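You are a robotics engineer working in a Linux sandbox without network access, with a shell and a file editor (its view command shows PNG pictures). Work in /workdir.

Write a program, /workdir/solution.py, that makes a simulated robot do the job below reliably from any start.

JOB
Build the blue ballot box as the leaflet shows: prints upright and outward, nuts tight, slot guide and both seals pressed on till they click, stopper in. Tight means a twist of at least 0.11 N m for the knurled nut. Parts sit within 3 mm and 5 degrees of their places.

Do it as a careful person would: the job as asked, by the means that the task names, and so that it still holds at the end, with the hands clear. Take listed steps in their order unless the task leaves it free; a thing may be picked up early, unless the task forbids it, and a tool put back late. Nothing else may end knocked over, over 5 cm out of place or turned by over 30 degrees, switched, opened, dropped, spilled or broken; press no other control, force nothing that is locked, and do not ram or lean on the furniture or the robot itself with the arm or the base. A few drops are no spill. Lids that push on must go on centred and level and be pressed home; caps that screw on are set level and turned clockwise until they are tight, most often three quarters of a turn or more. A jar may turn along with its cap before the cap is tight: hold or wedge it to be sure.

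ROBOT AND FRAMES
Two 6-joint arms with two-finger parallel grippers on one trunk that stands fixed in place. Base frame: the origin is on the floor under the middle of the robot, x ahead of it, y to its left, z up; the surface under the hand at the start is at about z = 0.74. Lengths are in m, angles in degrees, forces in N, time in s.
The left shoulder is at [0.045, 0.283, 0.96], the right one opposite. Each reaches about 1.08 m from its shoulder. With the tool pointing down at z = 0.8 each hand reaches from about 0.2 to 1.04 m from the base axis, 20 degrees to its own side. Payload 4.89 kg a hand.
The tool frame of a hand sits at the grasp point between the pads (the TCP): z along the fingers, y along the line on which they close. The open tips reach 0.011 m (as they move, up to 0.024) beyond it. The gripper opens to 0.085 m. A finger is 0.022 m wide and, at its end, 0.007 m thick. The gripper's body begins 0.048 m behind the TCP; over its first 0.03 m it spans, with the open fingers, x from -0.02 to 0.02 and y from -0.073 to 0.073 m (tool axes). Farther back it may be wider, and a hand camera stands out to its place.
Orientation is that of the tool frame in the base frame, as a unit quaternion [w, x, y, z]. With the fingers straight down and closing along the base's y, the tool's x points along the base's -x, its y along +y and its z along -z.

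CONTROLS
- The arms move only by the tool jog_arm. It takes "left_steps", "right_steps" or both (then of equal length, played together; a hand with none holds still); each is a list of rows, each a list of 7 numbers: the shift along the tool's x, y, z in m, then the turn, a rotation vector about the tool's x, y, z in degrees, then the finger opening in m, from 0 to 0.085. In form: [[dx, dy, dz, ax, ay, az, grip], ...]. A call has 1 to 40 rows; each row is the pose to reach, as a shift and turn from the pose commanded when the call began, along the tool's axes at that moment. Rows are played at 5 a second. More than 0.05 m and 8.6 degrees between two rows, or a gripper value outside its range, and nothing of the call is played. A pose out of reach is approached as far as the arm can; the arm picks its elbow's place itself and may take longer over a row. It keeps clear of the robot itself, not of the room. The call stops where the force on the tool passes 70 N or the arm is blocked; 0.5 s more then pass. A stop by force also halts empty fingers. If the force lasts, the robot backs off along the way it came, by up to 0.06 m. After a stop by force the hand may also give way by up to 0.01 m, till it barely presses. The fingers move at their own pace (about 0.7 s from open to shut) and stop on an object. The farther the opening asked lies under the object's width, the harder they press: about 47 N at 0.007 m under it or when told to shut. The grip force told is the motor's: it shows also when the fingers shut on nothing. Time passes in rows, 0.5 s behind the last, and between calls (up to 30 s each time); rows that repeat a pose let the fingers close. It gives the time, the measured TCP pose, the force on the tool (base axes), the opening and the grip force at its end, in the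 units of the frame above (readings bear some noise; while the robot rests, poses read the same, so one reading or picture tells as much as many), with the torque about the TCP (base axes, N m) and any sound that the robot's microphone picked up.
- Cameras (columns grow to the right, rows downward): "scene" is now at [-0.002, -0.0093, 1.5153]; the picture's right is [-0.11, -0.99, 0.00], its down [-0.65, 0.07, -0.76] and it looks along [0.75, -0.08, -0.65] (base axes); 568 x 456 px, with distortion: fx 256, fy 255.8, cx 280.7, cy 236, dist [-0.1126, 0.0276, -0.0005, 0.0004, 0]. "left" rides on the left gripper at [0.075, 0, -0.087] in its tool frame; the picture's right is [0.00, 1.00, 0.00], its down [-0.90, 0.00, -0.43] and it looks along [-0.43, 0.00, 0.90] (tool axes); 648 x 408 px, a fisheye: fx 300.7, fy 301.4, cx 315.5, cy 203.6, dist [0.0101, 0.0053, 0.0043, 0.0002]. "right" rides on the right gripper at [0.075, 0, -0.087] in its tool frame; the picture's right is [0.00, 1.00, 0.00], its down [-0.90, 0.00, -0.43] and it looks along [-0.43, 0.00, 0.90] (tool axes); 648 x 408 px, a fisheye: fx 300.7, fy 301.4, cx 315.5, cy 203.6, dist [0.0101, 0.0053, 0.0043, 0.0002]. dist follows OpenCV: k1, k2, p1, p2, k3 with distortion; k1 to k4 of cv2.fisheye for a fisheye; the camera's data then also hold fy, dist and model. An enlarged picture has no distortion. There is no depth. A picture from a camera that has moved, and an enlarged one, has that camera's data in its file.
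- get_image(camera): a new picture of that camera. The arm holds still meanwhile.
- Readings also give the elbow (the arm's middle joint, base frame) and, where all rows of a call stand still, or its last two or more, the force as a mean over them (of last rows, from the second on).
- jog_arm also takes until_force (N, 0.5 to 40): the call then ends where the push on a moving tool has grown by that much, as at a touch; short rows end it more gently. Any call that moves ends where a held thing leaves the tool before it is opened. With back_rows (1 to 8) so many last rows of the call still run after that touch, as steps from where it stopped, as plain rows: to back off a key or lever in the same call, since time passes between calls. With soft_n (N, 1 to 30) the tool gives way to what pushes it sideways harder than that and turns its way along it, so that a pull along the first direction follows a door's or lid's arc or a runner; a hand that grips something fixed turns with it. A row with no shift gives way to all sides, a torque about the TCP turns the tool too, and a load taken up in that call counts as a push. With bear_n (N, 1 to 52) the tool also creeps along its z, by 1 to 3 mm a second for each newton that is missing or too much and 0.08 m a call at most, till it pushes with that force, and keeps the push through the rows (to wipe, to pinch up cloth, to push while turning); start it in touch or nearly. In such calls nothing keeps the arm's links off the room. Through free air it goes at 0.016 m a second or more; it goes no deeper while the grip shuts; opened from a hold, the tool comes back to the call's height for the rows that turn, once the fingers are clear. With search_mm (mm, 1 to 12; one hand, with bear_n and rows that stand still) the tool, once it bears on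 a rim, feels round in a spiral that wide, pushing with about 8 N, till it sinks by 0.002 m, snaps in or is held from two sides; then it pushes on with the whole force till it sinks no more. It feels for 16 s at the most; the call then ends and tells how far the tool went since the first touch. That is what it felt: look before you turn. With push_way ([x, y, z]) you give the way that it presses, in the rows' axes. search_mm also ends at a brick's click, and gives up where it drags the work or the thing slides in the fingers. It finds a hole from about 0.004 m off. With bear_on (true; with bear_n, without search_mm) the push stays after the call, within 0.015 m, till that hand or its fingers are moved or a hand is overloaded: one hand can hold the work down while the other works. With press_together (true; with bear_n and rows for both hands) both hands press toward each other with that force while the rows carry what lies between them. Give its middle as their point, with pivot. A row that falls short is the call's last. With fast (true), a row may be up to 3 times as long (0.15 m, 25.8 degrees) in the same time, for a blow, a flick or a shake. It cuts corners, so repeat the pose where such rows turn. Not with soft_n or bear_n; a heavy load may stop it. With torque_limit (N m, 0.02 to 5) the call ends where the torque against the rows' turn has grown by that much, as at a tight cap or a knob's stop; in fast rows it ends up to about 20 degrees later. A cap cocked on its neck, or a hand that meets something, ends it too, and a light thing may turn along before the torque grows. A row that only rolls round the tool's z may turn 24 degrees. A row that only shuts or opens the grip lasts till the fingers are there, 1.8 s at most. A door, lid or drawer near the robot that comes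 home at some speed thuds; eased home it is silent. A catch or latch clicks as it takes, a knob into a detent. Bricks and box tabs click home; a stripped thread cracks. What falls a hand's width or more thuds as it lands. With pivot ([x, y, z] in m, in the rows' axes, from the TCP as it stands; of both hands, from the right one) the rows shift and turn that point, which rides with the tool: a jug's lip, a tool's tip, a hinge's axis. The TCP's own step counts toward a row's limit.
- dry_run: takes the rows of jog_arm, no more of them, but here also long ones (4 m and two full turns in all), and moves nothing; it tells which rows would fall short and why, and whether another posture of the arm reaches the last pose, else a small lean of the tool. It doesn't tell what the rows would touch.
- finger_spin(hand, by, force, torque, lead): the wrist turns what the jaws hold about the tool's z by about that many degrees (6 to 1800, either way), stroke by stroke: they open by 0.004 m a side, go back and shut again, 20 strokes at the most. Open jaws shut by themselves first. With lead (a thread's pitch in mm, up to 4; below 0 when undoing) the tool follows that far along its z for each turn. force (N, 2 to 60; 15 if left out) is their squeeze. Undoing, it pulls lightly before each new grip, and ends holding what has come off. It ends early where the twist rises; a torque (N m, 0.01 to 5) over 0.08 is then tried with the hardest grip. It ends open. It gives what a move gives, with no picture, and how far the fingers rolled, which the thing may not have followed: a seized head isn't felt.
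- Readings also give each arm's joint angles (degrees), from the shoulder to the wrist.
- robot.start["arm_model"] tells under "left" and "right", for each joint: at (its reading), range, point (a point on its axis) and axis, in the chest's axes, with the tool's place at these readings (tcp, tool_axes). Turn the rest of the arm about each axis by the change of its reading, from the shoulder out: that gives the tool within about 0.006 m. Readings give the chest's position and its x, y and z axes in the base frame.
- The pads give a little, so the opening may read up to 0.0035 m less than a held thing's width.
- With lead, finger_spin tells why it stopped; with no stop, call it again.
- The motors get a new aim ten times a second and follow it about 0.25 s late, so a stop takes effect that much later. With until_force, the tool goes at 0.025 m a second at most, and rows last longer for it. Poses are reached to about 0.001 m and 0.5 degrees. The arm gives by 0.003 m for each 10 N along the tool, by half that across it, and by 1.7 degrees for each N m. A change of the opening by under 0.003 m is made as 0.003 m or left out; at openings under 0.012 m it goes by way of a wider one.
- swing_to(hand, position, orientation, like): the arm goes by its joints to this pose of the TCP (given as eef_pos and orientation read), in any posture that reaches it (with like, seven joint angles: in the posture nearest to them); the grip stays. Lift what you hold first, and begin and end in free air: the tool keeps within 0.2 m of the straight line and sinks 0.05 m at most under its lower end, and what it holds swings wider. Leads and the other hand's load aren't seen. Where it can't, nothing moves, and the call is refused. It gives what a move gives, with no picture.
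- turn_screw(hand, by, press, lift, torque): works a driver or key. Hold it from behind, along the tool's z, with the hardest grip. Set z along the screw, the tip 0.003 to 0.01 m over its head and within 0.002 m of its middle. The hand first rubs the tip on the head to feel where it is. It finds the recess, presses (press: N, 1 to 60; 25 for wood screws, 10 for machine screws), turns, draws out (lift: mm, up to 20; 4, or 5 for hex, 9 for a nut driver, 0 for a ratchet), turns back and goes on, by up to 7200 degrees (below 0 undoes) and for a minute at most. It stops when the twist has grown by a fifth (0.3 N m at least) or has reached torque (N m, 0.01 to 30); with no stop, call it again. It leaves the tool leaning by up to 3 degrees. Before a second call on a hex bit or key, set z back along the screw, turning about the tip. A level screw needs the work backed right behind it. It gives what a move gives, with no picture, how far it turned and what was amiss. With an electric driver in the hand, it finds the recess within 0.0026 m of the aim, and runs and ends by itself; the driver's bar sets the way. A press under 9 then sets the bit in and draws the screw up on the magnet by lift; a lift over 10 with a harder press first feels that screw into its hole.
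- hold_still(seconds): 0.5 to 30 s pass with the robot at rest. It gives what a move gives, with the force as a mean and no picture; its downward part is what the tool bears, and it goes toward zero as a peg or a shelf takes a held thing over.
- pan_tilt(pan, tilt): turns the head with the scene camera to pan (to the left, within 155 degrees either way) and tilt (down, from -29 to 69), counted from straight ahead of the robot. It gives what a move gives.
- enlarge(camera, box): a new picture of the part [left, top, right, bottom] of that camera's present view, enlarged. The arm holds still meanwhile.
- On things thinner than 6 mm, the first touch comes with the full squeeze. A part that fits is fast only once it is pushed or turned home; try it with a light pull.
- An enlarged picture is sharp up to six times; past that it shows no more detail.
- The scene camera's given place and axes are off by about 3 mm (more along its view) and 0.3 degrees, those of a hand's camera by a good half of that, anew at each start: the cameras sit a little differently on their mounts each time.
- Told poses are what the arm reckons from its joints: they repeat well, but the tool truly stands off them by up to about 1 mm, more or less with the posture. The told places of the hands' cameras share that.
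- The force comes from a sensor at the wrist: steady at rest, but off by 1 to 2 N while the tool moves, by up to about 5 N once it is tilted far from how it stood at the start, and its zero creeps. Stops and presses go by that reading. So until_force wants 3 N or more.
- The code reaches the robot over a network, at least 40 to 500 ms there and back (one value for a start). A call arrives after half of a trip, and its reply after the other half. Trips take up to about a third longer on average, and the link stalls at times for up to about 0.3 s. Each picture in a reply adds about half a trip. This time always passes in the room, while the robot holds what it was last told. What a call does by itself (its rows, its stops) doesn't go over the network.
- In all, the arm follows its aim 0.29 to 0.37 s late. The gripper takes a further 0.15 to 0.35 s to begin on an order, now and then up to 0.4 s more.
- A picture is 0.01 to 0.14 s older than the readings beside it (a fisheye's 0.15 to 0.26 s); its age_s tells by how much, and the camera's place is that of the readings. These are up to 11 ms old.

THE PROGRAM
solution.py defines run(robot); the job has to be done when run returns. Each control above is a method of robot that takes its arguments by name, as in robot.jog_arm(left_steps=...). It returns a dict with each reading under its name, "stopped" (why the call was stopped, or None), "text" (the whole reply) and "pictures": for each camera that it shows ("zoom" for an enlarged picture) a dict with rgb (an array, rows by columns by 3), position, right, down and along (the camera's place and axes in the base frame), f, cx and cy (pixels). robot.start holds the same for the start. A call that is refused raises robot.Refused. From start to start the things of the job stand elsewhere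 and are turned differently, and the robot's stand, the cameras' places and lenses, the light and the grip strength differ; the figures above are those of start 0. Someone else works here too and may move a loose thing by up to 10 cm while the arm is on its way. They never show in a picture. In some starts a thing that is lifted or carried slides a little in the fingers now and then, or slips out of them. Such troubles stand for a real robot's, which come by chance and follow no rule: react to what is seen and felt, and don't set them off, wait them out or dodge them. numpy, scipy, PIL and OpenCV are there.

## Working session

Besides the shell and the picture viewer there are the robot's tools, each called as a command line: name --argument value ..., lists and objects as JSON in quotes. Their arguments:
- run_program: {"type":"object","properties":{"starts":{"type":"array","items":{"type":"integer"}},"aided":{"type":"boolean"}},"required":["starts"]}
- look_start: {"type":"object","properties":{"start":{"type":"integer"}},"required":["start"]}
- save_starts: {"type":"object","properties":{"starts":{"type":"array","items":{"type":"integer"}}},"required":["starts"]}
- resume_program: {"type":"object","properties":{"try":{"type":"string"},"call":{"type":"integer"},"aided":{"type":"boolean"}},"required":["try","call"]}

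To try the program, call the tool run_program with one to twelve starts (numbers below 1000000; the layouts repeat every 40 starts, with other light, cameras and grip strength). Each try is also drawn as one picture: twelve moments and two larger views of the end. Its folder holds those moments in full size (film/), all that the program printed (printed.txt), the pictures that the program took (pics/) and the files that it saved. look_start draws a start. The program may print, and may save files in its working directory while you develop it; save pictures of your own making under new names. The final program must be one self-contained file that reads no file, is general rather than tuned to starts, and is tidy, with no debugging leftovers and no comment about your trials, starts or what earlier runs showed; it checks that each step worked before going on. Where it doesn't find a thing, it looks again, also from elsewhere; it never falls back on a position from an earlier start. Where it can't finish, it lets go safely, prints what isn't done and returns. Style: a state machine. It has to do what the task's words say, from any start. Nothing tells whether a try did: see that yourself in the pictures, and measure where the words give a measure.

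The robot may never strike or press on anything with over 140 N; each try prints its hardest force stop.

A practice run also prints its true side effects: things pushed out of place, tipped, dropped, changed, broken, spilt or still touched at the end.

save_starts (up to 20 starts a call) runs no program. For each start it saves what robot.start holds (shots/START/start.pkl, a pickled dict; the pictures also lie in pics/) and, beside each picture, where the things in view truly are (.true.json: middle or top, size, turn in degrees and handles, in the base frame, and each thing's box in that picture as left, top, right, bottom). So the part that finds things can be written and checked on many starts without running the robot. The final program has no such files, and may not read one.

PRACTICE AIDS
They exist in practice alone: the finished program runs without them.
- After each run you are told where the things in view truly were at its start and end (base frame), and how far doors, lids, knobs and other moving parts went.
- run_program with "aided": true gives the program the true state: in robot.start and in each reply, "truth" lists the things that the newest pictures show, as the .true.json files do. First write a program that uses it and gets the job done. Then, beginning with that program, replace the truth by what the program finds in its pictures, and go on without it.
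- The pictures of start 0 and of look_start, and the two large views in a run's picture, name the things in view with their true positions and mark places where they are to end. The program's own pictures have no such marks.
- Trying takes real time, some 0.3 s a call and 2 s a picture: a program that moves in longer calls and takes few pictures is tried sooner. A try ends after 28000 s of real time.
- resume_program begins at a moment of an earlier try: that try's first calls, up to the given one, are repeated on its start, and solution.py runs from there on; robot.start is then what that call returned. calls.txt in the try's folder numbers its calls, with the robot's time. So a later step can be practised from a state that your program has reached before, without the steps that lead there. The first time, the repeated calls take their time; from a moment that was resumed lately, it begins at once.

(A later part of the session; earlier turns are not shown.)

```bash
cd /workdir; cat dev/p5_arm.py dev/p6_bench.py
```

```text
# ---------------------------------------------------------------- the arms

UPPER_ARM, FOREARM, WRIST_LINK, WRIST_SIDE, HAND_LONG = 0.425, 0.392, 0.1, 0.134, 0.242
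WIDE, BERTH = 0.085, 0.035
WRIST = Shape([block(38, 38, (-290, -190))])


class Trouble(Exception):
    """A step didn't work out; missed is the thing that wasn't where it should be, if any."""

    def __init__(self, text, missed=None):
        super().__init__(text)
        self.missed = missed


def rod_box(a, b, radius):
    along = unit(b - a)
    flat = unit(np.cross(UP, along))
    return np.concatenate([(a + b) / 2, [norm(b - a) / 2 + radius, radius, radius], along, flat, np.cross(along, flat)])


class Arm:
    """One arm with its gripper and camera."""

    def __init__(self, robot, name):
        self.robot, self.name = robot, name
        start = robot.start
        self.side = 1 if name == "left" else -1
        self.shoulder = np.add(start["chest position"], start["arm_model"][name]["point"][0])
        self.lens = start["pictures"][name]
        self.load, self.hold = None, None
        self.heard = []
        self.read(start)
        self.aim = self.pose
        self.mount = inv(self.pose) @ camera_of(self.lens)
        self.mount_error, self.trust = np.eye(4), 0.0
        self.grip = WIDE

    def read(self, reply):
        w, x, y, z = reply[self.name + "_orientation"]
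        self.pose = at(*reply[self.name + "_eef_pos"])
        self.pose[:3, :3] = Rotation.from_quat([x, y, z, w]).as_matrix()
        self.gap = reply[self.name + "_finger_gap"]
        self.force = np.array(reply.get(self.name + "_mean force", reply[self.name + "_contact_force"]))
        self.heard += [line for line in reply.get("text", "").splitlines() if line.startswith("heard")]
        if self.load:
            self.load.pose = self.pose @ self.hold
        return reply

    def wrist(self, position, z):
        """The wrist's centre, the way of the link that leads to it, and the arm plane's normal."""
        centre = position - HAND_LONG * z
        x, y = (centre - self.shoulder)[:2]
        heading = np.arctan2(y, x) + self.side * np.arcsin(min(1.0, WRIST_SIDE / np.hypot(x, y)))
        normal = np.array([-np.sin(heading), np.cos(heading), 0.0])
        return centre, unit(np.cross(z, normal)), normal

    def twist(self, T):
        """The angle of the last joint at that pose."""
        link = self.wrist(T[:3, 3], T[:3, 2])[1]
        return np.degrees(np.arctan2(-link @ T[:3, 1], -link @ T[:3, 0]))

    def tool(self, position, z, twist):
        link = self.wrist(position, z)[1]
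        T = at(*position)
        T[:3, :3] = np.stack([-link, np.cross(link, z), z], 1)
        return T @ rz(-twist)

    def slack(self, T):
        """How much farther the arm could stretch at that pose."""
        centre, link, normal = self.wrist(T[:3, 3], T[:3, 2])
        return UPPER_ARM + FOREARM - norm(np.cross(centre - WRIST_LINK * link - self.shoulder, normal))

    def links(self, T):
        """Boxes round the upper arm, the forearm and the wrist at that pose."""
        centre, link, normal = self.wrist(T[:3, 3], T[:3, 2])
        knee = centre - WRIST_LINK * link
        inward = -self.side * WRIST_SIDE * normal
        end = knee - inward
        span = min(norm(end - self.shoulder), UPPER_ARM + FOREARM)
        way = unit(end - self.shoulder)
        along = (UPPER_ARM ** 2 - FOREARM ** 2 + span ** 2) / (2 * span)
        elbow = self.shoulder + along * way + np.sqrt(max(0.0, UPPER_ARM ** 2 - along ** 2)) * np.cross(way, normal)
        return np.array([rod_box(self.shoulder + inward, elbow + inward, 0.055), rod_box(elbow, end, 0.045),
                         rod_box(end, knee, 0.05), rod_box(knee, centre, 0.05)])

    def body(self, T, gap):
        """Boxes round the arm's end, the hand and what it holds at that pose."""
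        load = [self.load.shape.boxes(T @ self.hold)] if self.load else []
        return np.vstack([self.links(T), hand_shape(gap).boxes(T)] + load)

    def strain(self, poses, gap, obstacles):
        """How awkward these poses are for the hand; infinite where it can't take them."""
        slack = min(self.slack(T) for T in poses)
        twist = max(abs(self.twist(T)) for T in poses) if slack > 4 * MM else np.inf
        if twist > 172:
            return np.inf
        hand = [hand_shape(gap).boxes(T) for T in poses]
        fingers = np.vstack([boxes[:4] for boxes in hand])
        rest = np.vstack([boxes[4:] for boxes in hand] + [self.links(T) for T in poses])
        cost = twist / 400 + max(0, 1 - slack / 0.025)
        for boxes, least, ample in ((fingers, MM, 8 * MM), (rest, 5 * MM, 14 * MM)):
            room = clearance(boxes, obstacles)
            if min(room, (boxes[:, 2] - extents(boxes)[:, 2]).min() - TABLE) < least:
                return np.inf
            cost += 2 * max(0, 1 - room / ample)
        return cost

    def space(self, T, berth=BERTH):
        """Boxes that the other arm has to keep out of while this one is at that pose."""
        wrist = np.vstack([self.links(T), WRIST.boxes(T)])
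        wrist[:, 3:6] += berth
        return np.vstack([wrist, self.body(T, self.gap)])

    def within_reach(self, T):
        """The pose, drawn toward the shoulder as far as the reach asks."""
        while self.slack(T) < 3 * MM:
            T = at(*unit((self.shoulder - T[:3, 3]) * [1, 1, 0]) * 4 * MM) @ T
        return T

    def line(self, a, b, step=0.04):
        """Poses from a to b along a straight line, with the last joint turning within its range."""
        ta, tb = self.twist(a), self.twist(b)
        for count in itertools.count(int(max(apart(a, b) / step, angle_between(a, b) / 8)) + 1):
            poses = [self.tool(a[:3, 3] + s * (b - a)[:3, 3], unit(a[:3, 2] + s * (b - a)[:3, 2]), ta + s * (tb - ta))
                     for s in np.arange(1, count + 1) / count]
            if count > 80 or max(map(angle_between, [a] + poses, poses)) < 8:
                return poses

    def play(self, poses, **options):
        """Moves through these poses; gives the last reply."""
        for first in range(0, len(poses), 20):
            batch = poses[first:first + 20]
            steps = [inv(self.aim) @ T for T in batch]
            rows = [[*map(float, T[:3, 3]), *map(float, rotvec_of(T)), float(self.grip)] for T in steps]
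            reply = self.read(self.robot.jog_arm(**{self.name + "_steps": rows}, **options))
            if "hand out of reach" in reply["text"]:
                self.aim = self.pose
                raise Trouble(f"the {self.name} hand can't get there")
            self.aim = self.pose if reply["stopped"] else batch[-1]
            if reply["stopped"]:
                break
        return reply

    def route(self, goal, obstacles):
        """The stops of the lowest free way to the goal: straight, or up, over and down; None if there is none."""
        gap = self.gap if self.load else max(self.gap, self.grip)

        def room(T):
            return clearance(self.body(T, gap), obstacles)

        def free(a, b, margin):
            return all(room(self.within_reach(T)) > margin for T in self.line(a, b, 0.025))

        start = self.aim
        if free(start, goal, 12 * MM):
            return [goal]
        for height in np.arange(min(start[2, 3], goal[2, 3]), 1.2, 0.02):
            a, b = (self.within_reach(at(z=max(0.0, height - T[2, 3])) @ T) for T in (start, goal))
            if (min(room(a), room(b)) > 20 * MM and free(a, b, 20 * MM)
                    and all(free(T, up, min(room(T), 8 * MM) - 4 * MM) for T, up in ((start, a), (goal, b)))):
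                return [a, b, goal]
        return None

    def travel(self, stops):
        path, last = [], self.aim
        for stop in stops:
            if apart(last, stop) > MM or angle_between(last, stop) > 0.5:
                path += [self.within_reach(T) for T in self.line(last, stop)] + [stop]
            last = stop
        self.arrive(path + [last])

    def shift(self, goal, step=0.02):
        """A short straight move in free air."""
        self.arrive(self.line(self.aim, goal, step) + [goal] * 2)

    def arrive(self, path):
        stopped = self.play(path)["stopped"]
        if not stopped and apart(self.pose, self.aim) > 2.5 * MM:
            self.aim = self.pose
            stopped = self.play(self.line(self.aim, path[-1]) + path[-1:])["stopped"]
        self.check_load()
        if stopped or apart(self.pose, path[-1]) > 6 * MM:
            raise Trouble(f"the {self.name} hand was held up on its way")

    def fingers(self, grip):
        self.grip = grip
        self.play([self.aim] * 2)

    def grips(self, width):
        """Whether the fingers have stopped on something of about that width."""
        return max(0.5 * width, width - 4 * MM) < self.gap < width + 3 * MM

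    def clicked(self):
        """Whether a catch was heard to take, and not to let go since."""
        sounds = [word for line in self.heard for word in line.replace(",", " ").split() if word in ("snap", "click", "pop")]
        return bool(sounds) and sounds[-1] != "pop"

    def check_load(self):
        if self.load and not self.grips(self.load.width):
            lost, self.load = self.load, None
            lost.haunts = [haunt for haunt in lost.haunts if norm((haunt[0] - lost.pose)[:2, 3]) < 0.1]
            raise Trouble(f"the {lost.kind} has left the fingers", lost)

    def sink(self, depths, force):
        """Goes straight down by these depths till it meets that force; tells if it did."""
        met = self.play([at(z=-depth) @ self.aim for depth in depths], until_force=force)["stopped"]
        self.check_load()
        return bool(met)

    def roll(self, angle, sinking=0.0, **options):
        """Turns the hand about its own axis; tells if it was stopped."""
        steps = np.linspace(0, 1, int(abs(angle) / 23) + 2)
        return bool(self.play([self.aim @ at(z=sinking * s) @ rz(angle * s) for s in steps], **options)["stopped"])

    def view(self, points, margin=12):
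        """An enlarged picture of the region where these points lie."""
        local = apply(inv(self.pose @ self.mount), points)
        angle = np.arctan2(norm(local[:, :2]), local[:, 2])
        uv = unit(local[:, :2]) * angle[:, None] * self.lens["f"] + [self.lens["cx"], self.lens["cy"]]
        size = np.array(self.lens["rgb"].shape[1::-1])
        low, high = np.clip(uv.min(0) - margin, 0, size), np.clip(uv.max(0) + margin, 0, size)
        half = np.clip((high - low).max() / 2, 54, size.min() / 2)
        middle = np.clip((low + high) / 2, half, size - half)
        box = [int(v) for v in (*(middle - half), *(middle + half))]
        picture = self.robot.enlarge(camera=self.name, box=box)["pictures"]["zoom"]
        view = View(picture, self.pose @ self.mount_error @ inv(self.pose) @ camera_of(picture))
        view.screens = [(hand_shape(self.gap), self.pose)]
        return view

    def sighting(self, point, distance, yaw, tilt):
        """The pose from which the camera has that point just above its fingers."""
        T = pointing(yaw, tilt)
        return at(*(point - apply(T @ self.mount @ rx(9), [0, 0, distance]))) @ T

    def calibrate(self):
        """Finds how the camera truly sits from where the open fingers show."""
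        pads = Shape([], [apply(inv(self.mount), line) for line in pad_outlines(self.gap)])
        camera = self.pose @ self.mount
        view = self.view(apply(camera, pads.points))
        view.screens = []
        seen, share = locate([view], pads, camera, [2 * MM, 2 * MM, 3.5 * MM, 0.15, 0.15, 0.15], tries=8)
        if share > self.trust:
            self.mount_error, self.trust = self.mount @ inv(seen) @ self.pose @ self.mount_error, share


# ---------------------------------------------------------------- the things on the table

COUNTS = {"base": 1, "top": 1, "rack": 1, "post": 4, "guide": 1, "stopper": 1, "stand": 1, "seal": 2, "nut": 4}
PANELS = ("window", "printed")
ROUND = ("nut", "seal")
WORK_DEPTH = 0.47
BACKDROP = Shape([block((0, 300), (0, 1800), (50, 300))])
CLUTTER = Shape([block(250, (0, 500), (0, 68))])


class Thing:
    """A part or a stand; while it is carried, haunts lists the poses and carriers that it could fall back to."""

    def __init__(self, kind, pose, carrier=None):
        self.kind, self.shape, self.pose, self.carrier = kind, SHAPES[kind], pose, carrier
        self.haunts, self.fitted = [], False
        self.width = 0.0

    def boxes(self):
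        return self.shape.boxes(self.pose)

    def spread(self, scale=1.0):
        """How far a fit may take it from where it is thought to be."""
        if self.kind in ROUND:
            return RESTING * [scale, scale, 1, 1, 1, 0.01]
        if self.kind in PANELS:
            return RESTING * [0.5 * scale, 0.5 * scale, 1, 2, 1, 0.5 * scale]
        if lean_of(self.pose) > 45:
            return np.array([2 * MM * scale, 0.5 * MM, 2 * MM * scale, 2, 1.5 * scale, 0.2])
        return RESTING * ([scale, scale, 3, 6, 12, scale] if self.kind == "stopper" else [scale, scale, 1, 1, 1, scale])


def joined(things):
    """These things as one shape, in the frame of the first."""
    parts = [thing.shape.moved(inv(things[0].pose) @ thing.pose) for thing in things]
    return Shape([solid for part in parts for solid in part.solids], [line for part in parts for line in part.lines])


class Bench:
    """What is known of the table and the things on it."""

    def __init__(self):
        self.things = []
        self.edge = MAP_CORNER[0]
        self.last_seen = {}
        self.behind, self.beside = np.zeros((2, 0, 15))

    def all(self, kind):
        return [thing for thing in self.things if thing.kind == kind]

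    def one(self, kind):
        return self.all(kind)[0]

    def loose(self, kind):
        return [thing for thing in self.all(kind) if not thing.fitted]

    def add(self, kind, pose, carrier=None):
        self.things.append(Thing(kind, pose, carrier))
        return self.things[-1]

    def forget(self, thing):
        self.things.remove(thing)
        self.last_seen[thing.kind] = thing.pose[:2, 3]

    def with_riders(self, thing):
        """The thing and all that it carries."""
        return [thing] + [each for rider in self.things if rider.carrier is thing for each in self.with_riders(rider)]

    def move(self, thing, pose):
        """Sets a thing's pose; what it carries and what it is fitted to go along."""
        change = pose @ inv(thing.pose)
        while thing.fitted:
            thing = thing.carrier
        for each in self.with_riders(thing):
            each.pose = change @ each.pose

    def boxes(self, *without):
        return np.vstack([self.behind, self.beside] + [thing.boxes() for thing in self.things if thing not in without])

    def fence(self):
        """Marks off what stands behind the work, where the top plate may lie farthest back, and to the left of it."""
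        back = self.edge + WORK_DEPTH
        for top in self.loose("top"):
            x, y, _ = apply(top.pose, TOP.corners).max(0) + 0.04
            self.behind = np.vstack([BACKDROP.boxes(at(back, y, TABLE)), BACKDROP.boxes(at(max(back, x), -0.9, TABLE))])
        for rack in self.all("rack"):
            self.beside = CLUTTER.boxes(at(self.edge + 0.25, rack.pose[1, 3] + 0.17, TABLE))

    def screens(self, *without):
        return [(thing.shape, thing.pose) for thing in self.things if thing not in without]

    def root(self, thing):
        return self.root(thing.carrier) if thing.carrier else thing

    def find_moved(self, root, view):
        """Looks for a carrier with all that it carries within 12 cm of its place; tells if it is elsewhere."""
        family = self.with_riders(root)
        shape, spread, screens = joined(family), RESTING * [5, 5, 1, 1, 1, 8], self.screens(*family)
        shifts = [(x, y) for x in range(-120, 121, 40) for y in range(-120, 121, 40) if np.hypot(x, y) < 130]
        pose, share = max((locate([view], shape, site(x, y) @ root.pose, spread, screens, 1) for x, y in shifts),
                          key=lambda fit: fit[1])
        moved = share > 0.45 and (apart(pose, root.pose) > 4 * MM or angle_between(pose, root.pose) > 3)
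        if moved:
            self.move(root, pose)
        return moved

    def missing(self):
        return [kind for kind, count in COUNTS.items() if len(self.all(kind)) < count]

    def survey(self, views):
        """Finds in these views what isn't known yet."""
        for kind in self.missing():
            for pose, share in find(kind, views, self.screens(), self.edge):
                taken = kind != "stand" and any(apart(pose, thing.pose) < 0.018 for thing in self.things)
                if share > (0.42 if kind in ("nut", "rack") else 0.52) and not taken and kind in self.missing():
                    self.add(kind, levelled(pose, TABLE) if kind in ("base", "top", "rack") else pose)
                    self.last_seen.pop(kind, None)
        for stopper in self.loose("stopper"):
            seated = any(apart(stand.pose, stopper.pose) < 0.012 for stand in self.all("stand"))
            if lean_of(stopper.pose) < 2:
                stopper.pose = levelled(stopper.pose, TABLE + 7 * MM * seated)
        if self.all("rack") and not self.all("window"):
            for slot, kind in zip(RACK_SLOTS, RACK_PANELS):
                pose = self.one("rack").pose @ slot
                self.add(kind, pose @ rz(180 * (pose[1, 0] > 0)), self.one("rack"))
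        if len(self.loose("post")) == 4 and not self.all("holder"):
            feet = np.array([post.pose[:3, 3] for post in self.all("post")])
            way = np.linalg.svd(feet - feet.mean(0))[2][0]
            guess = at(*feet.mean(0)[:2], TABLE) @ rz(np.degrees(np.arctan2(way[1], way[0])))
            holder = self.add("holder", best_fit(views, HOLDER, [(guess, RESTING * [2, 2, 1, 1, 1, 1])], self.screens())[0])
            for post in self.all("post"):
                post.carrier = holder
        self.fence()


# ---------------------------------------------------------------- grips and seats

Grip = collections.namedtuple("Grip", "pose width cost")
STAND_OFF = 0.07
SPARE = 14 * MM
HANDOVER_INSET = 55
EITHER_WAY = (0, 10, -10, 20, -20, 30, -30, 40)


def pinches(width, low, high, sites, tilts=(0, 10, 20, 30, 40), cost=0.0):
    """Grips across y at these sites of a part, with the pads covering the heights low to high (mm); the first tilt is best."""
    grips = []
    for tilt in tilts:
        slope, aside = np.radians(abs(tilt)), 0.15 * tilt
        inset = ((high - low) / 2 - (10 - abs(aside)) * np.sin(slope)) / np.cos(slope)
        tool = site(z=(high + low) / 2) @ pointing(0, tilt) @ site(-aside, 0, inset) @ at(z=-finger_tip(width * MM))
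        grips += [Grip(T @ tool, width * MM, cost + abs(tilt - tilts[0]) / 30) for T in sites]
    return grips


def all_round(step, T=np.eye(4)):
    return [T @ rz(turn) for turn in range(0, 360, step)]


RIM_SITES = [T for turn, y in ((0, 78.7), (90, 103.7), (180, 78.7), (270, 103.7)) for x in (-30, 0, 30)
             for T in all_round(180, rz(turn) @ site(x, y))]
GRIPS = {
    "base": pinches(3.9, FLOOR + 1.25, RIM, RIM_SITES, (0, -5, 5, -10, 10)),
    "rack": pinches(20, 12, 29, [T for x in (-40, 40) for T in all_round(180, site(x, -58, 0, 90))], (0, 15, 30)),
    "post": pinches(22, 84, 110, all_round(90)),
    "window": pinches(3, 88, 109, [site(14 - 58)], (40, 50)),
    "printed": pinches(3, 88, 109, [site(14 - 83)], (40, 50, 30, 20)),
    "top": [grip for roll in (0, 12, -12, 24, -24)
            for grip in pinches(9, -15, 15, all_round(180, site(0, 14, 35) @ rx(roll)), (0, 10, 20, 30), abs(roll) / 20)],
    "nut": pinches(19.5, 3.5, 14, all_round(15), EITHER_WAY),
    "seal": pinches(16, 3.5, 15, all_round(15), EITHER_WAY),
    "guide": pinches(28, 9, 19, all_round(180), EITHER_WAY),
    "stopper": pinches(11.6, 14.5, 28, all_round(180), EITHER_WAY)
    + [grip for lean, s in itertools.product((45, 60), (-1, 1))
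       for grip in pinches(33.6, 0, 0, all_round(180, site(0, s, 22) @ rx(-lean * s) @ rz(90)), (0,), lean / 20)],
}
LIFTS = {"base": 0, "rack": 0, "post": 0.045, "window": 0.035, "printed": 0.035, "top": 0.03, "nut": 0.025,
         "seal": 0.025, "guide": 0.025, "stopper": 0.03}


def taking_over(kind):
    """The right hand's grip on a panel, near enough to one end for its camera to see that edge."""
    return pinches(3, 88, 109, [site(SHAPES[kind].high[0] / MM - HANDOVER_INSET, turn=180)], (0,))[0]


def approach(T):
    """The poses that a hand passes when it comes to T along its fingers."""
    return [T @ at(z=-d) for d in (0, 0.02, 0.045, STAND_OFF)]


def lifting(kind, T):
    """The poses that a hand passes when it grips such a part at T and lifts it."""
    return approach(T) + [at(z=LIFTS[kind]) @ T]


class Seat:
    """Where a part belongs on its host, and how far above that it enters and first comes to rest (mm)."""

    def __init__(self, kind, host, pose, symmetry, entry, rest=0.0, corner=None):
        self.kind, self.host, self.pose, self.symmetry, self.corner = kind, host, pose, symmetry, corner
        self.entry, self.rest = entry * MM, rest * MM
        self.hover = self.entry + (12 if corner is None else 22) * MM
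        self.push = 10 if kind == "stopper" else 4
        self.part = None
        self.done = False

    def poses(self, bench):
        return all_round(self.symmetry, bench.one(self.host).pose @ self.pose)

    def way(self, pose):
        """The part's poses from over the seat down into it."""
        return [at(z=self.hover) @ pose, at(z=self.rest) @ pose]

    def holds(self, bench, thing):
        """Whether the thing is taken to rest in this seat."""
        return any(apart(thing.pose, self.way(T)[1]) < 3 * MM and (self.kind in ROUND or angle_between(thing.pose, T) < 4)
                   for T in self.poses(bench))


def box_seats():
    deck = FLOOR + POST_HIGH
    over = deck + PLATE
    rods = [(k, *CORNERS[k], ROD_TIPS[k]) for k in (0, 2, 1, 3)]
    seats = [Seat("post", "base", site(x, y, FLOOR), 90, tip - FLOOR) for k, x, y, tip in rods]
    seats += [Seat("window", "base", rz(turn) @ site(0, -90, FLOOR), 180, POST_HIGH) for turn in (90, 270)]
    seats += [Seat("printed", "base", rz(turn) @ site(0, -65, FLOOR), 360, POST_HIGH) for turn in (0, 180)]
    seats += [Seat("top", "base", site(z=deck), 180, max(ROD_TIPS) - deck)]
    seats += [Seat("nut", "base", site(x, y, over), 45, tip - over, 5, k) for k, x, y, tip in rods]
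    seats += [Seat("seal", "base", site(x, y, tip - 9.2), 45, 9.2, 1.1, k) for k, x, y, tip in rods[:2]]
    seats += [Seat("guide", "top", site(0, SLOT_Y, PLATE - 7), 180, 7, 1.2)]
    return seats + [Seat("stopper", "guide", site(z=9), 180, 10, 2)]
```

```bash
cd /workdir; cat dev/p7_plan.py dev/p9_job.py
```

```text
# ---------------------------------------------------------------- planning

def way_strain(arm, way, tool, width, obstacles):
    """How awkward it is to carry a part along that way and let go at its end; tool is the hand's pose on it."""
    poses = [pose @ tool for pose in way]
    return arm.strain(poses[:-1] + approach(poses[-1]), width + 8 * MM, obstacles) if way else 0.0


def best_grip(arm, thing, grips, ways, here, there):
    """The easiest grip that takes the thing from among the boxes here along one of the ways among those there."""
    best, choice, easiest_way = np.inf, None, 0.0
    for grip in sorted(grips, key=lambda grip: grip.cost):
        if grip.cost + easiest_way >= best:
            break
        T = thing.pose @ grip.pose
        taking = grip.cost + arm.strain(lifting(thing.kind, T), grip.width + SPARE, here)
        if taking + easiest_way < best:
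            costs = [way_strain(arm, way, grip.pose, grip.width, there) for way in ways]
            if taking + min(costs) < best:
                best, choice, easiest_way = taking + min(costs), (grip, ways[np.argmin(costs)]), 0.8 * min(costs)
    return choice


def can_take(arm, thing, obstacles):
    return any(arm.strain(lifting(thing.kind, thing.pose @ grip.pose), grip.width + SPARE, obstacles) < np.inf
               for grip in GRIPS[thing.kind])


def sliding(start, goal, step=0.01):
    """Poses along the table from start to goal."""
    shift, turn = (goal - start)[:3, 3], wrap(yaw_of(goal) - yaw_of(start))
    count = int(max(norm(shift) / step, abs(turn) * 0.002 / step)) + 1
    return [at(*shift * s) @ start @ rz(turn * s) for s in np.arange(1, count + 1) / count]


def swept(shape, start, goal):
    return np.vstack([shape.boxes(T) for T in sliding(start, goal, 0.015)])


def slides(pose, distance, turn, step):
    """Poses round this one within that distance and turn, each with its cost, the nearest first."""
    line = step * np.arange(-int(distance / step), int(distance / step) + 1)
    moves = [(np.hypot(x, y) + 0.002 * abs(a), x, y, a) for x in line for y in line for a in range(-turn, turn + 1, 5)
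             if np.hypot(x, y) <= distance]
    return ((cost, at(x, y) @ pose @ rz(a)) for cost, x, y, a in sorted(moves))


def can_slide(bench, thing, goal, fixtures):
    """Whether the thing stays on the table and keeps off the fixtures on its way to the goal."""
    margin = min(8 * MM, clearance(thing.boxes(), fixtures) - MM)
    return (apply(goal, thing.shape.corners)[:, 0].min() > bench.edge + 0.01
            and clearance(swept(thing.shape, thing.pose, goal), fixtures) > margin)


def sliding_grip(bench, arm, thing, goal, cleared=()):
    """The grip by which to slide a thing to the goal, on its leading side if the hand can; None if there is none."""
    heading = unit(apply(inv(thing.pose), goal[:3, 3])[:2])
    grips = [grip._replace(cost=grip.cost + 1 - unit(grip.pose[:2, 3]) @ heading) for grip in GRIPS[thing.kind]]
    here, there = bench.boxes(*cleared), bench.boxes(*cleared, *bench.with_riders(thing))
    choice = best_grip(arm, thing, grips, [sliding(thing.pose, goal, 0.015)], here, there)
    return choice and choice[0]


def can_build(arm, seats, pose, margin):
    """Whether the arm, pointing down, can work at every rod and side of a base that stands there."""
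    if any(arm.slack(pose @ site(x, y, 200) @ DOWN) < margin for x, y in CORNERS):
        return False
    for seat in seats:
        if seat.kind in PANELS:
            tools = [seat.way(T)[0] @ taking_over(seat.kind).pose for T in all_round(seat.symmetry, pose @ seat.pose)]
            if not any(arm.slack(T) > margin and abs(arm.twist(T)) < 172 - 600 * margin for T in tools):
                return False
    return True


def small_parts(bench):
    return [thing for kind in ("nut", "seal", "guide", "stopper") for thing in bench.loose(kind)]


def base_place(bench, arm, seats):
    """Where to build: where the base stands, or else the place in reach that is easiest to slide it to."""
    base = bench.one("base")
    hemmed_in = [thing for thing in small_parts(bench) if not can_take(arm, thing, bench.boxes(thing))]
    lasting = bench.boxes(base, bench.one("top"), *bench.all("post"), *small_parts(bench))

    def leaves_room(pose):
        return all(can_take(arm, thing, np.vstack([lasting, FINISHED.boxes(pose)])) for thing in hemmed_in
                   if clearance(BASE.boxes(pose), thing.boxes()) < 0.05)

    if can_build(arm, seats, base.pose, 8 * MM) and leaves_room(base.pose):
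        return base.pose
    small = [thing for thing in small_parts(bench) if thing not in hemmed_in]
    fixtures = bench.boxes(base, *small)
    best, choice = np.inf, None
    for cost, pose in slides(base.pose, 0.24, 45, 0.012):
        if cost >= best:
            break
        if can_build(arm, seats, pose, 14 * MM) and can_slide(bench, base, pose, fixtures) and leaves_room(pose):
            path = swept(BASE, base.pose, pose)
            cost += 0.03 * sum(clearance(path, thing.boxes()) < 8 * MM for thing in small)
            if cost < best and sliding_grip(bench, arm, base, pose, small):
                best, choice = cost, pose
    if choice is None:
        raise Trouble("there is no room for the base within reach")
    return choice


def rack_place(bench, arm):
    """Where the rack has to stand for its panels to be in reach, with as small a move as will do."""
    rack = bench.one("rack")
    family = bench.with_riders(rack)
    fixtures = bench.boxes(*family, *small_parts(bench))

    def in_reach(pose, panel, margin):
        ways = (lifting(panel.kind, pose @ inv(rack.pose) @ panel.pose @ grip.pose) for grip in GRIPS[panel.kind])
        return any(min(map(arm.slack, way)) > margin and arm.strain(way, SPARE, fixtures) < np.inf for way in ways)

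    if all(in_reach(rack.pose, panel, 7 * MM) for panel in family[1:]):
        return rack.pose
    for margin in (16 * MM, 9 * MM):
        for _, pose in slides(rack.pose, 0.035, 20, 0.007):
            if all(in_reach(pose, panel, margin) for panel in family[:0:-1]) and can_slide(bench, rack, pose, fixtures):
                return pose
    raise Trouble("the panels are out of reach")


def in_the_way(bench, arm, goal):
    """A small part that lies where the base has to go, or that the finished box would shut in."""
    base = bench.one("base")
    path, box = swept(BASE, base.pose, goal), FINISHED.boxes(goal)
    for thing in small_parts(bench):
        blocks = goal is not base.pose and clearance(path, thing.boxes()) < 8 * MM
        shut_in = not can_take(arm, thing, np.vstack([bench.boxes(thing, base), box]))
        if (blocks or shut_in) and can_take(arm, thing, bench.boxes(thing)):
            return thing
    return None


def free_places(bench, arm, thing, avoid=(), count=4):
    """Upright poses for the thing on free spots of the table, the nearest first."""
    others = bench.boxes(thing)
    turns = range(0, 360, 90 if lean_of(thing.pose) > 45 else 360)
    spots = [(x, y) for x in np.arange(bench.edge + 0.05, bench.edge + 0.4, 0.025) for y in np.arange(-0.72, 0.3, 0.025)]
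    places = []
    for spot in sorted(spots, key=lambda spot: norm(spot - thing.pose[:2, 3])):
        for turn in turns if arm.slack(at(*spot, TABLE + 0.1) @ DOWN) > 0.03 else ():
            pose = at(*spot, TABLE) @ rz(yaw_of(thing.pose) + turn)
            boxes = thing.shape.boxes(pose)
            if ((boxes[:, 0] - extents(boxes)[:, 0]).min() > bench.edge + 0.02
                    and clearance(boxes, others) > 0.03 and clearance(boxes, avoid) >= 0.05):
                places.append(pose)
        if len(places) >= count * len(turns):
            break
    if not places:
        raise Trouble(f"there is no free spot for the {thing.kind}")
    return places


# ---------------------------------------------------------------- the job

State = enum.Enum("State", "SURVEY MAKE_ROOM POSTS PANELS RACK TOP NUTS SEALS GUIDE STOPPER CHECK RECOVER GIVE_UP END")
FITTING = {State.POSTS: (["post"], State.PANELS), State.PANELS: (PANELS, State.TOP), State.TOP: (["top"], State.NUTS),
           State.NUTS: (["nut"], State.SEALS), State.SEALS: (["seal"], State.GUIDE),
           State.GUIDE: (["guide"], State.STOPPER), State.STOPPER: (["stopper"], State.CHECK)}
PATIENCE = 8


class Job:
    """The state machine: each state does one piece of work and gives the next state."""

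    def __init__(self, robot):
        self.robot = robot
        self.builder = Builder(robot)
        self.bench = self.builder.bench
        self.seats = box_seats()
        self.state = self.interrupted = State.SURVEY
        self.trouble, self.setbacks = None, 0

    def run(self):
        while self.state is not State.END:
            self.state = self.step()

    def step(self):
        handlers = {State.SURVEY: self.survey, State.MAKE_ROOM: self.make_room, State.RACK: self.draw_rack,
                    State.CHECK: self.check, State.RECOVER: self.recover, State.GIVE_UP: self.give_up}
        try:
            return handlers.get(self.state, self.fit_next)()
        except (Trouble, self.robot.Refused) as trouble:
            print(f"{self.state.name}: {trouble}")
            if self.state is not State.RECOVER:
                self.interrupted = self.state
            self.trouble, self.setbacks = trouble, self.setbacks + 1
            return State.RECOVER if self.setbacks < PATIENCE else State.GIVE_UP

    def survey(self):
        views = self.builder.scan(SPOTS)
        self.bench.edge = table_edge(views)
        self.bench.survey(views)
        for kind in ("base", "top", "rack"):
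            if not self.bench.all(kind):
                self.builder.search(kind)
        return State.MAKE_ROOM

    def make_room(self):
        """Clears small parts away and slides the base to where the right hand reaches all of it."""
        arm, base = self.builder.right, self.bench.one("base")
        goal = base_place(self.bench, arm, self.seats)
        avoid = np.vstack([swept(BASE, base.pose, goal), FINISHED.boxes(goal)])
        if arm.load:
            self.builder.put_away(arm, avoid)
        elif thing := in_the_way(self.bench, arm, goal):
            self.builder.put_aside(thing, avoid)
        elif goal is not base.pose:
            self.builder.slide(arm, base, goal)
        else:
            self.setbacks = 0
            return State.POSTS
        return State.MAKE_ROOM

    def draw_rack(self):
        """Draws the rack a little nearer, by an empty slot, where its other panels are out of reach."""
        rack = self.bench.one("rack")
        goal = rack_place(self.bench, self.builder.left)
        if goal is not rack.pose:
            self.builder.slide(self.builder.left, rack, goal)
        return State.PANELS

    def fit_next(self):
        kinds, following = FITTING[self.state]
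        seat = next((seat for seat in self.seats if seat.kind in kinds and not seat.done), None)
        if not seat:
            return following
        if not seat.part:
            self.builder.right.heard.clear()
            self.builder.fit(seat)
        if seat.kind == "nut":
            self.builder.screw_down(seat)
        elif seat.kind in ("seal", "guide", "stopper"):
            self.builder.press_home(seat)
        seat.done, self.setbacks = True, 0
        return State.RACK if self.state is State.PANELS else self.state

    def check(self):
        """Takes a last look at the finished box, and takes the hands away."""
        arm = self.builder.right
        self.builder.look_over(self.bench.one("top"))
        for seat in self.seats:
            if seat.kind in ("seal", "stopper"):
                self.builder.confirm(arm, seat.part)
        self.builder.park(arm)
        self.builder.park(self.builder.left)
        print("The ballot box is built.")
        return State.END

    def recover(self):
        """Draws the hands back, and finds again what was missed."""
        missed = getattr(self.trouble, "missed", None)
        right, left = self.builder.right, self.builder.left
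        for arm in sorted((left, right), key=lambda arm: bool(arm.load)):
            self.builder.draw_back(arm)
            if arm is left and not left.load:
                self.builder.park(left)
        if right.load and right.load.kind not in PANELS and (right.load is missed or right.load.kind == "top"):
            self.builder.put_away(right, FINISHED.boxes(self.bench.one("base").pose), blind=right.load is missed)
        if missed in self.bench.things and missed not in (right.load, left.load):
            self.builder.find_again(missed)
        for seat in self.seats:
            if seat.part and seat.part not in self.bench.things:
                seat.part, seat.done = None, False
        return State.POSTS if self.interrupted is State.CHECK else self.interrupted

    def give_up(self):
        """Sets down what the hands hold, takes them away and tells what is left to do."""
        for arm in (self.builder.right, self.builder.left):
            for action in (self.builder.draw_back, self.builder.put_away, self.builder.park):
                try:
                    action(arm)
                except (Trouble, self.robot.Refused) as trouble:
                    print(trouble)
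        left = collections.Counter(seat.kind for seat in self.seats if not seat.done)
        print("Not done:", ", ".join(f"{count} x {kind}" for kind, count in left.items()) or "the last check")
        return State.END


def run(robot):
    Job(robot).run()
```

```bash
cd /workdir; cat dev/p8_skills.py
```

```text
# ---------------------------------------------------------------- looking

SPOTS = [(0.72, 0.22), (0.93, 0.22), (0.93, 0.04), (0.72, 0.04),
         (0.72, -0.62), (0.93, -0.62), (0.93, -0.38), (0.72, -0.38), (0.72, -0.15), (0.93, -0.15)]
HELD = np.array([1.2 * MM, 0.4 * MM, 1.2 * MM, 0.4, 1.3, 0.4])
IN_PLANE = np.array([1, 0, 1, 0, 1, 0])
PADS = at(z=0.014)


def fit_near(view, shape, pose, spreads, screens):
    """The shape's pose within these spreads, or None; the farther off a pose is, the better it has to fit."""
    best, best_share = refine([view], shape, pose, spreads[0], screens, 4.0)
    for spread, enough, lead in zip(spreads, (0.95, 0.85, 0.6), (0.02, 0.08, 0.08)):
        if best_share < enough:
            seen, share = locate([view], shape, pose, spread, screens)
            if share > best_share + lead:
                best, best_share = seen, share
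    return best if best_share > 0.48 else None


class Crew:
    """Both arms at the bench: moving about and looking at things."""

    def __init__(self, robot):
        self.robot = robot
        self.right, self.left = Arm(robot, "right"), Arm(robot, "left")
        self.bench = Bench()

    def other(self, arm):
        return self.left if arm is self.right else self.right

    def obstacles(self, arm, *without, berth=BERTH):
        other = self.other(arm)
        return np.vstack([self.bench.boxes(arm.load, other.load, *without), other.space(other.pose, berth)])

    def go(self, arm, goal):
        stops = arm.route(goal, self.obstacles(arm)) or arm.route(goal, self.obstacles(arm, berth=0.0))
        if not stops:
            raise Trouble(f"the {arm.name} hand has no free way")
        arm.travel(stops)

    def park(self, arm):
        goal = at(0.45, 0.5 * arm.side, 1.05) @ DOWN
        if apart(arm.pose, goal) > 0.01:
            self.go(arm, goal)

    def view(self, arm, points):
        view, other = arm.view(points), self.other(arm)
        view.screens.append((hand_shape(other.gap), other.pose))
        return view

    def scan(self, spots, yaw=0.0):
        """A view of the table round each of these spots."""
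        views = []
        for x, y in spots:
            arm, point = self.left if y > 0 else self.right, np.array([x, y, TABLE])
            self.park(self.other(arm))
            self.go(arm, arm.within_reach(arm.sighting(point, 0.42, yaw * arm.side, 60 * (x - 0.8))))
            if arm.trust < 0.85 and arm.gap > WIDE - 3 * MM:
                arm.calibrate()
            views.append(self.view(arm, point + np.array([(0.15 * i, 0.17 * j, 0) for i, j in SIGNS])))
        return views

    def search(self, kind):
        """Looks for a missing thing: where it was last, then all over, then all over from the side."""
        rounds = [(SPOTS, 0), ([(x - 0.04, y - 0.06) for x, y in SPOTS], -35)]
        if kind in self.bench.last_seen:
            rounds = [([self.bench.last_seen[kind]], yaw) for yaw in (0, -35)] + rounds
        for spots, yaw in rounds:
            if self.bench.loose(kind) and kind not in self.bench.last_seen:
                break
            self.bench.survey(self.scan(spots, yaw))
        self.bench.last_seen.pop(kind, None)
        if not self.bench.loose(kind):
            raise Trouble(f"no {kind} is to be seen")

    def find_again(self, thing):
        """Finds a thing that wasn't at its place: fallen back, moved along with its carrier, or elsewhere."""
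        if thing.haunts:
            thing.pose, thing.carrier = thing.haunts.pop()
            return
        root = self.bench.root(thing)
        if len(self.bench.with_riders(root)) > 1:
            if self.bench.find_moved(root, self.scan([root.pose[:2, 3]])[0]) or self.bench.with_riders(thing)[1:]:
                return
        if thing.kind not in PANELS:
            self.bench.forget(thing)
            self.search(thing.kind)

    def measure(self, arm, thing):
        """The thing's pose in a new picture; None if it isn't about where it was."""
        view = self.view(arm, apply(thing.pose, thing.shape.corners))
        return fit_near(view, thing.shape, thing.pose, [thing.spread(), thing.spread(4)], self.bench.screens(thing))

    def update(self, arm, thing):
        """Measures a thing anew, and makes sure that the plan for it still holds."""
        before, pose = thing.pose, self.measure(arm, thing)
        if pose is None:
            raise Trouble(f"the {thing.kind} isn't where it was", thing)
        self.bench.move(thing, levelled(pose, before[2, 3]) if thing.kind in ("base", "top", "rack") else pose)
        if apart(before, pose) > 8 * MM:
            raise Trouble(f"the {thing.kind} has been moved")

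    def look_over(self, thing):
        """Measures the base or the plate on it from above, with the right hand empty."""
        arm = self.right
        self.go(arm, arm.within_reach(arm.sighting(thing.pose[:3, 3] * [1, 1, 0] + UP * (TABLE + 0.12), 0.26, 10, 0)))
        self.update(arm, thing)

    def measure_load(self, arm, view, free=1.0):
        """Finds how the load lies in the fingers; free weights the ways in which it may have shifted."""
        thing, pads = arm.load, arm.pose @ PADS
        slip = IN_PLANE + [0, 0, 0, 2 * (thing.kind == "top"), 0, 0]
        spreads = [HELD * np.maximum(free * (1 + scale * slip), 0.01) for scale in (0, 2, 6)]
        seen = fit_near(view, thing.shape.moved(inv(PADS) @ arm.hold), pads, spreads, self.bench.screens(thing))
        if seen is None:
            raise Trouble(f"the {thing.kind} can't be made out in the fingers", thing)
        arm.hold = inv(arm.pose) @ seen @ inv(PADS) @ arm.hold
        thing.pose = arm.pose @ arm.hold

    def own_look(self, arm):
        """Measures the load with its hand's camera, which sees a panel only edge on."""
        view = self.view(arm, apply(arm.load.pose, arm.load.shape.corners))
        self.measure_load(arm, view, 1 - IN_PLANE if arm.load.kind in PANELS else 1.0)

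    def side_look(self, drop):
        """Measures the right hand's panel against the base with the left camera, from clear of its way down."""
        left, right, base = self.left, self.right, self.bench.one("base")
        panel = right.load
        obstacles = np.vstack([self.obstacles(left), right.space(at(z=-drop) @ right.pose)])
        poses = [left.sighting(panel.pose[:3, 3], distance, yaw, 45) for distance in (0.33, 0.4) for yaw in range(-110, 1, 10)]
        costs = [left.strain([T], left.gap, obstacles) - 30 * clearance(left.links(T), obstacles)
                 - 3 * abs(T[:3, 2] @ panel.pose[:3, 1]) for T in poses]
        if np.isinf(min(costs)):
            raise Trouble("the left hand can't get a look at the panel")
        self.go(left, poses[np.argmin(costs)])
        view = self.view(left, np.vstack([apply(thing.pose, thing.shape.corners) for thing in (panel, base)]))
        frame = [base] + self.bench.all("post")
        seen = fit_near(view, joined(frame), base.pose, [RESTING * [0.5, 0.5, 1.7, 0.7, 0.7, 0.15]], self.bench.screens(*frame))
        if seen is not None:
            view.camera = base.pose @ inv(seen) @ view.camera
        self.measure_load(right, view, IN_PLANE)

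    def rod_shift(self, arm, seat):
        """How far the seat's rod stands from where the plate puts it."""
        base = self.bench.one("base")
        shaft = Shape([rod(seat.corner, FLOOR + POST_HIGH + PLATE)])
        view = self.view(arm, apply(base.pose, shaft.corners))
        seen = fit_near(view, shaft, base.pose, [[0.7 * MM, 0.7 * MM, 0.2 * MM, 0.01, 0.01, 0.01]], self.bench.screens(base))
        return np.eye(4) if seen is None else at(*(seen - base.pose)[:2, 3])

    def confirm(self, arm, thing):
        """Sees that a part sits in its place, looking a second time from farther off if need be."""
        pose = self.measure(arm, thing)
        if pose is None:
            self.go(arm, arm.within_reach(arm.sighting(apply(thing.pose, thing.shape.corners).mean(0), 0.28, 20, 15)))
            pose = self.measure(arm, thing)
        if pose is None or apart(pose, thing.pose) > 3 * MM or lean_of(pose) > 4:
            raise Trouble(f"the {thing.kind} doesn't sit in its place", thing)
        return pose


def print_faces(view, panel):
    """Whether the print, with its red tick in the upper half, is on the side that the view shows."""
    x, z = np.meshgrid(np.arange(-30, 31) * MM, np.arange(5, 105) * MM)
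    red = sample(np.float32(tinted(view, "red")[0]), view.project(apply(panel.pose, np.dstack([x, 0 * x, z])))) > 0.5
    if red.sum() > 40 and z[red].mean() < PANEL_HIGH / 2 * MM:
        raise Trouble("a printed panel stands on its head")
    return red.sum() > 40


# ---------------------------------------------------------------- handling

PROBES = [(0, 0), (1.2, 0), (-1.2, 0), (0, 1.3), (0, -1.3), (1.2, 1.3), (-1.2, -1.3), (1.2, -1.3), (-1.2, 1.3)]
HANDOVER = site(660, 50, 920, -90)
NUT_PITCH, STROKE, TIGHT = 0.8 * MM, 320, 0.16


class Builder(Crew):
    """The hands' skills; each raises Trouble where it finds that it didn't work."""

    def take(self, arm, thing, grip):
        arm.grip = grip.width + SPARE
        self.go(arm, thing.pose @ grip.pose @ at(z=-STAND_OFF))
        self.update(arm, thing)
        self.close_on(arm, thing, grip)

    def close_on(self, arm, thing, grip):
        T = thing.pose @ grip.pose
        near = T @ at(z=-0.025)
        arm.play(arm.line(arm.aim, near, 0.015) + arm.line(near, T, 0.005) + [T], until_force=6)
        if apart(arm.pose, T) > 4 * MM:
            raise Trouble(f"the fingers met something on the way to the {thing.kind}", thing)
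        arm.fingers(0.0)
        if not arm.grips(grip.width):
            raise Trouble(f"the fingers missed the {thing.kind}", thing)
        thing.width = grip.width
        arm.hold = inv(arm.pose) @ thing.pose
        arm.hold[1, 3] = inv(grip.pose)[1, 3]

    def pick(self, arm, things, ways):
        """Lifts the first of the things that the hand can carry along one of the ways; gives that way."""
        for thing in things:
            obstacles = self.obstacles(arm, thing)
            choice = best_grip(arm, thing, GRIPS[thing.kind], ways, obstacles, obstacles)
            if choice:
                self.take(arm, thing, choice[0])
                arm.load, thing.carrier, thing.haunts = thing, None, [(thing.pose, thing.carrier)]
                arm.shift(at(z=LIFTS[thing.kind]) @ arm.aim, 0.01)
                return choice[1]
        raise Trouble(f"the {arm.name} hand can't get at the {things[0].kind}")

    def let_go(self, arm, spare=8 * MM):
        arm.load = None
        arm.fingers(min(WIDE, max(13 * MM, arm.gap + spare)))
        arm.shift(arm.within_reach(arm.aim @ at(z=-STAND_OFF)))

    def slide(self, arm, thing, goal):
        """Pinches a thing that carries others and slides it along the table."""
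        self.park(self.other(arm))
        grip = sliding_grip(self.bench, arm, thing, goal)
        if not grip:
            raise Trouble(f"the {arm.name} hand can't get at the {thing.kind}")
        self.take(arm, thing, grip)
        arm.play([T @ inv(arm.hold) for T in sliding(thing.pose, goal, 0.005)], until_force=25)
        self.bench.move(thing, levelled(arm.pose @ arm.hold, TABLE))
        self.let_go(arm)
        self.update(arm, thing)
        if apart(thing.pose, goal) > 0.012:
            raise Trouble(f"the {thing.kind} didn't slide all the way")

    def set_down(self, arm, pose, blind=False):
        """Lowers the load to that pose; blind, it is lowered by feel alone and the fingers open wider."""
        thing = arm.load
        self.go(arm, at(z=0.025) @ pose @ inv(arm.hold))
        if not blind:
            self.own_look(arm)
            arm.shift(at(z=6 * MM) @ pose @ inv(arm.hold))
        arm.sink(np.arange(1, 33 if blind else 11) * MM, 4)
        self.let_go(arm, 0.025 if blind else 8 * MM)
        thing.pose, thing.haunts = pose, []

    def put_aside(self, thing, avoid=()):
        """Stands a thing upright on a free spot of the table."""
        ways = [[at(z=0.02) @ T, T] for T in free_places(self.bench, self.right, thing, avoid)]
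        self.set_down(self.right, self.pick(self.right, [thing], ways)[-1])

    def put_away(self, arm, avoid=(), blind=False):
        """Sets whatever the hand holds on a free spot of the table; the plate goes back where it lay."""
        if thing := arm.load:
            pose = thing.haunts[0][0] if thing.kind == "top" else free_places(self.bench, arm, thing, avoid)[0]
            self.set_down(arm, pose, blind)

    def draw_back(self, arm):
        """Frees an empty hand along its fingers, and raises a full one."""
        if arm.load and arm.pose[2, 3] < 0.99:
            arm.shift(arm.within_reach(at(z=min(0.13, 1.0 - arm.pose[2, 3])) @ arm.aim), 0.01)
        elif not arm.load and clearance(arm.body(arm.pose, arm.gap), self.bench.boxes()) < 0.03:
            self.let_go(arm)

    def pass_panel(self, kind):
        """The left hand draws a panel from the rack, and the right takes it over by its top edge."""
        left, right = self.left, self.right
        if not left.load:
            self.pick(left, self.bench.loose(kind), [[]])
        self.go(right, right.sighting(apply(HANDOVER, [0, 0, 0.055]), 0.22, 15, 45))
        panel, grip = left.load, taking_over(kind)
        self.go(left, HANDOVER @ inv(left.hold))
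        face = self.view(right, apply(panel.pose, panel.shape.corners))
        self.measure_load(left, face)
        facing_away = kind == "printed" and not print_faces(face, panel)
        if angle_between(panel.pose, HANDOVER) > 2:
            self.go(left, HANDOVER @ inv(left.hold))
        right.grip = 0.02
        self.go(right, panel.pose @ grip.pose @ at(z=-0.04))
        self.measure_load(left, self.view(right, apply(panel.pose, panel.shape.corners)), 2 * (1 - IN_PLANE))
        self.close_on(right, panel, grip)
        right.load, right.hold = panel, right.hold @ rz(180 * facing_away)
        self.let_go(left)
        self.go(left, at(0.6, 0.35, 1.05) @ pointing(-90, 40))

    def align(self, arm, seat):
        """Brings the load over its seat and measures both; gives the pose in which it will sit."""
        host, top = self.bench.one(seat.host), self.bench.one("top")
        poses = seat.poses(self.bench)
        costs = [way_strain(arm, seat.way(T), inv(arm.hold), arm.load.width, self.obstacles(arm)) for T in poses]
        local = inv(host.pose) @ poses[np.argmin(costs)]

        def over():
            return at(z=seat.hover) @ host.pose @ local @ inv(arm.hold)

        arm.load.haunts[1:] = [(seat.way(host.pose @ local)[1], None)]
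        self.go(arm, over())
        if arm.load is not top:
            self.update(arm, top if top.fitted else host)
        for _ in range(3):
            if apart(over(), arm.pose) > 3 * MM or angle_between(over(), arm.pose) > 1.5:
                arm.shift(over())
            self.own_look(arm)
            if seat.kind in PANELS:
                self.side_look(seat.hover)
            if apart(over(), arm.pose) < 4 * MM and angle_between(over(), arm.pose) < 2:
                break
        return (np.eye(4) if seat.corner is None else self.rod_shift(arm, seat)) @ host.pose @ local

    def settle(self, arm, pose):
        """Moves the load's foot to that pose, making up for how the arm misses its aim."""
        aim = pose @ inv(arm.hold)
        for _ in range(3):
            arm.play(arm.line(arm.aim, aim, 0.005) + [aim])
            miss = (pose - arm.load.pose)[:3, 3]
            if norm(miss[:2]) < 0.45 * MM:
                break
            aim = at(*0.7 * miss) @ aim

    def insert(self, arm, seat, pose):
        """Feels the load into its opening, trying round the aim where it catches, and lowers it till it rests."""
        def height():
            return (arm.load.pose - pose)[2, 3]

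        for x, y in PROBES:
            self.settle(arm, pose @ site(x, y, 3) @ at(z=seat.entry))
            arm.sink(np.arange(1, 11) * 0.8 * MM, seat.push)
            if height() < seat.entry - 2.6 * MM:
                break
            arm.shift(at(z=4 * MM) @ arm.aim)
        else:
            raise Trouble(f"the {seat.kind} doesn't find its opening")
        for more in (2, 8, 16):
            near = max(MM, height() - seat.rest - 3 * MM)
            arm.sink([*np.arange(5 * MM, near, 5 * MM), *(near + np.arange(7) * MM)], seat.push + more)
            if height() < seat.rest + min(4 * MM, 0.4 * (seat.entry - seat.rest)):
                return
        raise Trouble(f"the {seat.kind} sticks on its way down")

    def fetch(self, seat):
        """Gets a part for that seat into the right hand."""
        arm = self.right
        if not self.bench.loose(seat.kind):
            self.search(seat.kind)
        if seat.kind in PANELS:
            return self.pass_panel(seat.kind)
        self.park(self.left)
        if seat.kind == "top":
            self.look_over(self.bench.one("base"))
        things = sorted(self.bench.loose(seat.kind), key=lambda thing: norm(thing.pose[:3, 3] - arm.shoulder))
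        if lean_of(things[0].pose) > 45:
            self.put_aside(things[0], FINISHED.boxes(self.bench.one("base").pose))
        self.pick(arm, things, [seat.way(T) for T in seat.poses(self.bench)])

    def fit(self, seat):
        """Sets a part in its seat, unless one has dropped into it, and sees that it sits there."""
        arm = self.right
        thing = next((each for each in self.bench.loose(seat.kind) if seat.holds(self.bench, each)), None)
        if arm.load or not thing:
            if not arm.load:
                self.fetch(seat)
            thing, pose = arm.load, self.align(arm, seat)
            self.insert(arm, seat, pose)
            arm.load, thing.pose, thing.haunts = None, at(z=seat.rest) @ pose, []
            self.let_go(arm)
        seen = self.confirm(arm, thing)
        if seat.kind in ("top", "guide", "nut"):
            thing.pose = levelled(seen, thing.pose[2, 3])
        thing.carrier, thing.fitted, thing.haunts, seat.part = self.bench.one(seat.host), True, [], thing

    def screw_down(self, seat):
        """Runs the nut down its rod in long strokes, then tries that it is tight."""
        arm, nut = self.right, seat.part
        plate = seat.poses(self.bench)[0][2, 3]

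        def round_nut(back=0.0):
            return arm.tool((nut.pose @ GRIPS["nut"][0].pose)[:3, 3] + back * UP, -UP, arm.twist(arm.aim))

        arm.grip = 0.028
        self.go(arm, round_nut(0.035))
        arm.play(arm.line(arm.aim, round_nut(), 0.005), until_force=6)
        stopped = False
        for _ in range(16):
            arm.grip = 0.028
            arm.roll(arm.twist(arm.aim) - STROKE / 2)
            pose = self.measure(arm, nut)
            if pose is None:
                raise Trouble("the nut isn't between the fingers", nut)
            nut.pose = levelled(pose, pose[2, 3])
            if stopped and nut.pose[2, 3] < plate + 1.5 * MM:
                break
            if apart(arm.pose, round_nut()) > MM or lean_of(arm.aim @ DOWN) > 0.7:
                arm.shift(round_nut())
            arm.grip = 0.017
            stopped = arm.roll(STROKE, NUT_PITCH * STROKE / 360, torque_limit=TIGHT + 0.04)
        else:
            raise Trouble("the nut doesn't run down")
        arm.roll(90)
        reply = arm.read(self.robot.finger_spin(hand=arm.name, by=360, lead=NUT_PITCH / MM, torque=TIGHT))
        arm.aim = arm.pose
        self.let_go(arm)
        if "rose to the torque" not in reply["text"]:
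            raise Trouble("the nut isn't tight")

    def press_home(self, seat):
        """Presses on the part's top with the fingertips, harder each time, till it clicks; the stopper has no catch."""
        arm, thing = self.right, seat.part
        arm.grip = 0.013 if thing.kind == "guide" else 0.0
        tips = [T @ at(z=thing.shape.high[2]) @ DOWN @ at(z=-finger_tip(arm.grip)) for T in all_round(seat.symmetry, thing.pose)]
        touch = min(tips, key=lambda T: abs(arm.twist(T) - arm.twist(arm.aim)) + 360 * (abs(arm.twist(T)) > 172))
        arm.fingers(arm.grip)
        self.go(arm, at(z=0.025) @ touch)
        arm.sink([*np.arange(5, 21, 5) * MM, *np.arange(21, 31) * MM], 4)
        if apart(arm.pose, touch) > 4 * MM:
            raise Trouble(f"the fingertips missed the {thing.kind}", thing)
        for force in (24, 38, 52):
            if not arm.clicked():
                arm.play([arm.aim] * 10, bear_n=force)
                arm.aim = arm.pose
        arm.shift(at(z=0.05) @ touch)
        if not arm.clicked() and thing.kind != "stopper":
            raise Trouble(f"the {thing.kind} doesn't click")
        thing.pose = at(z=seat.poses(self.bench)[0][2, 3] - thing.pose[2, 3]) @ thing.pose
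```

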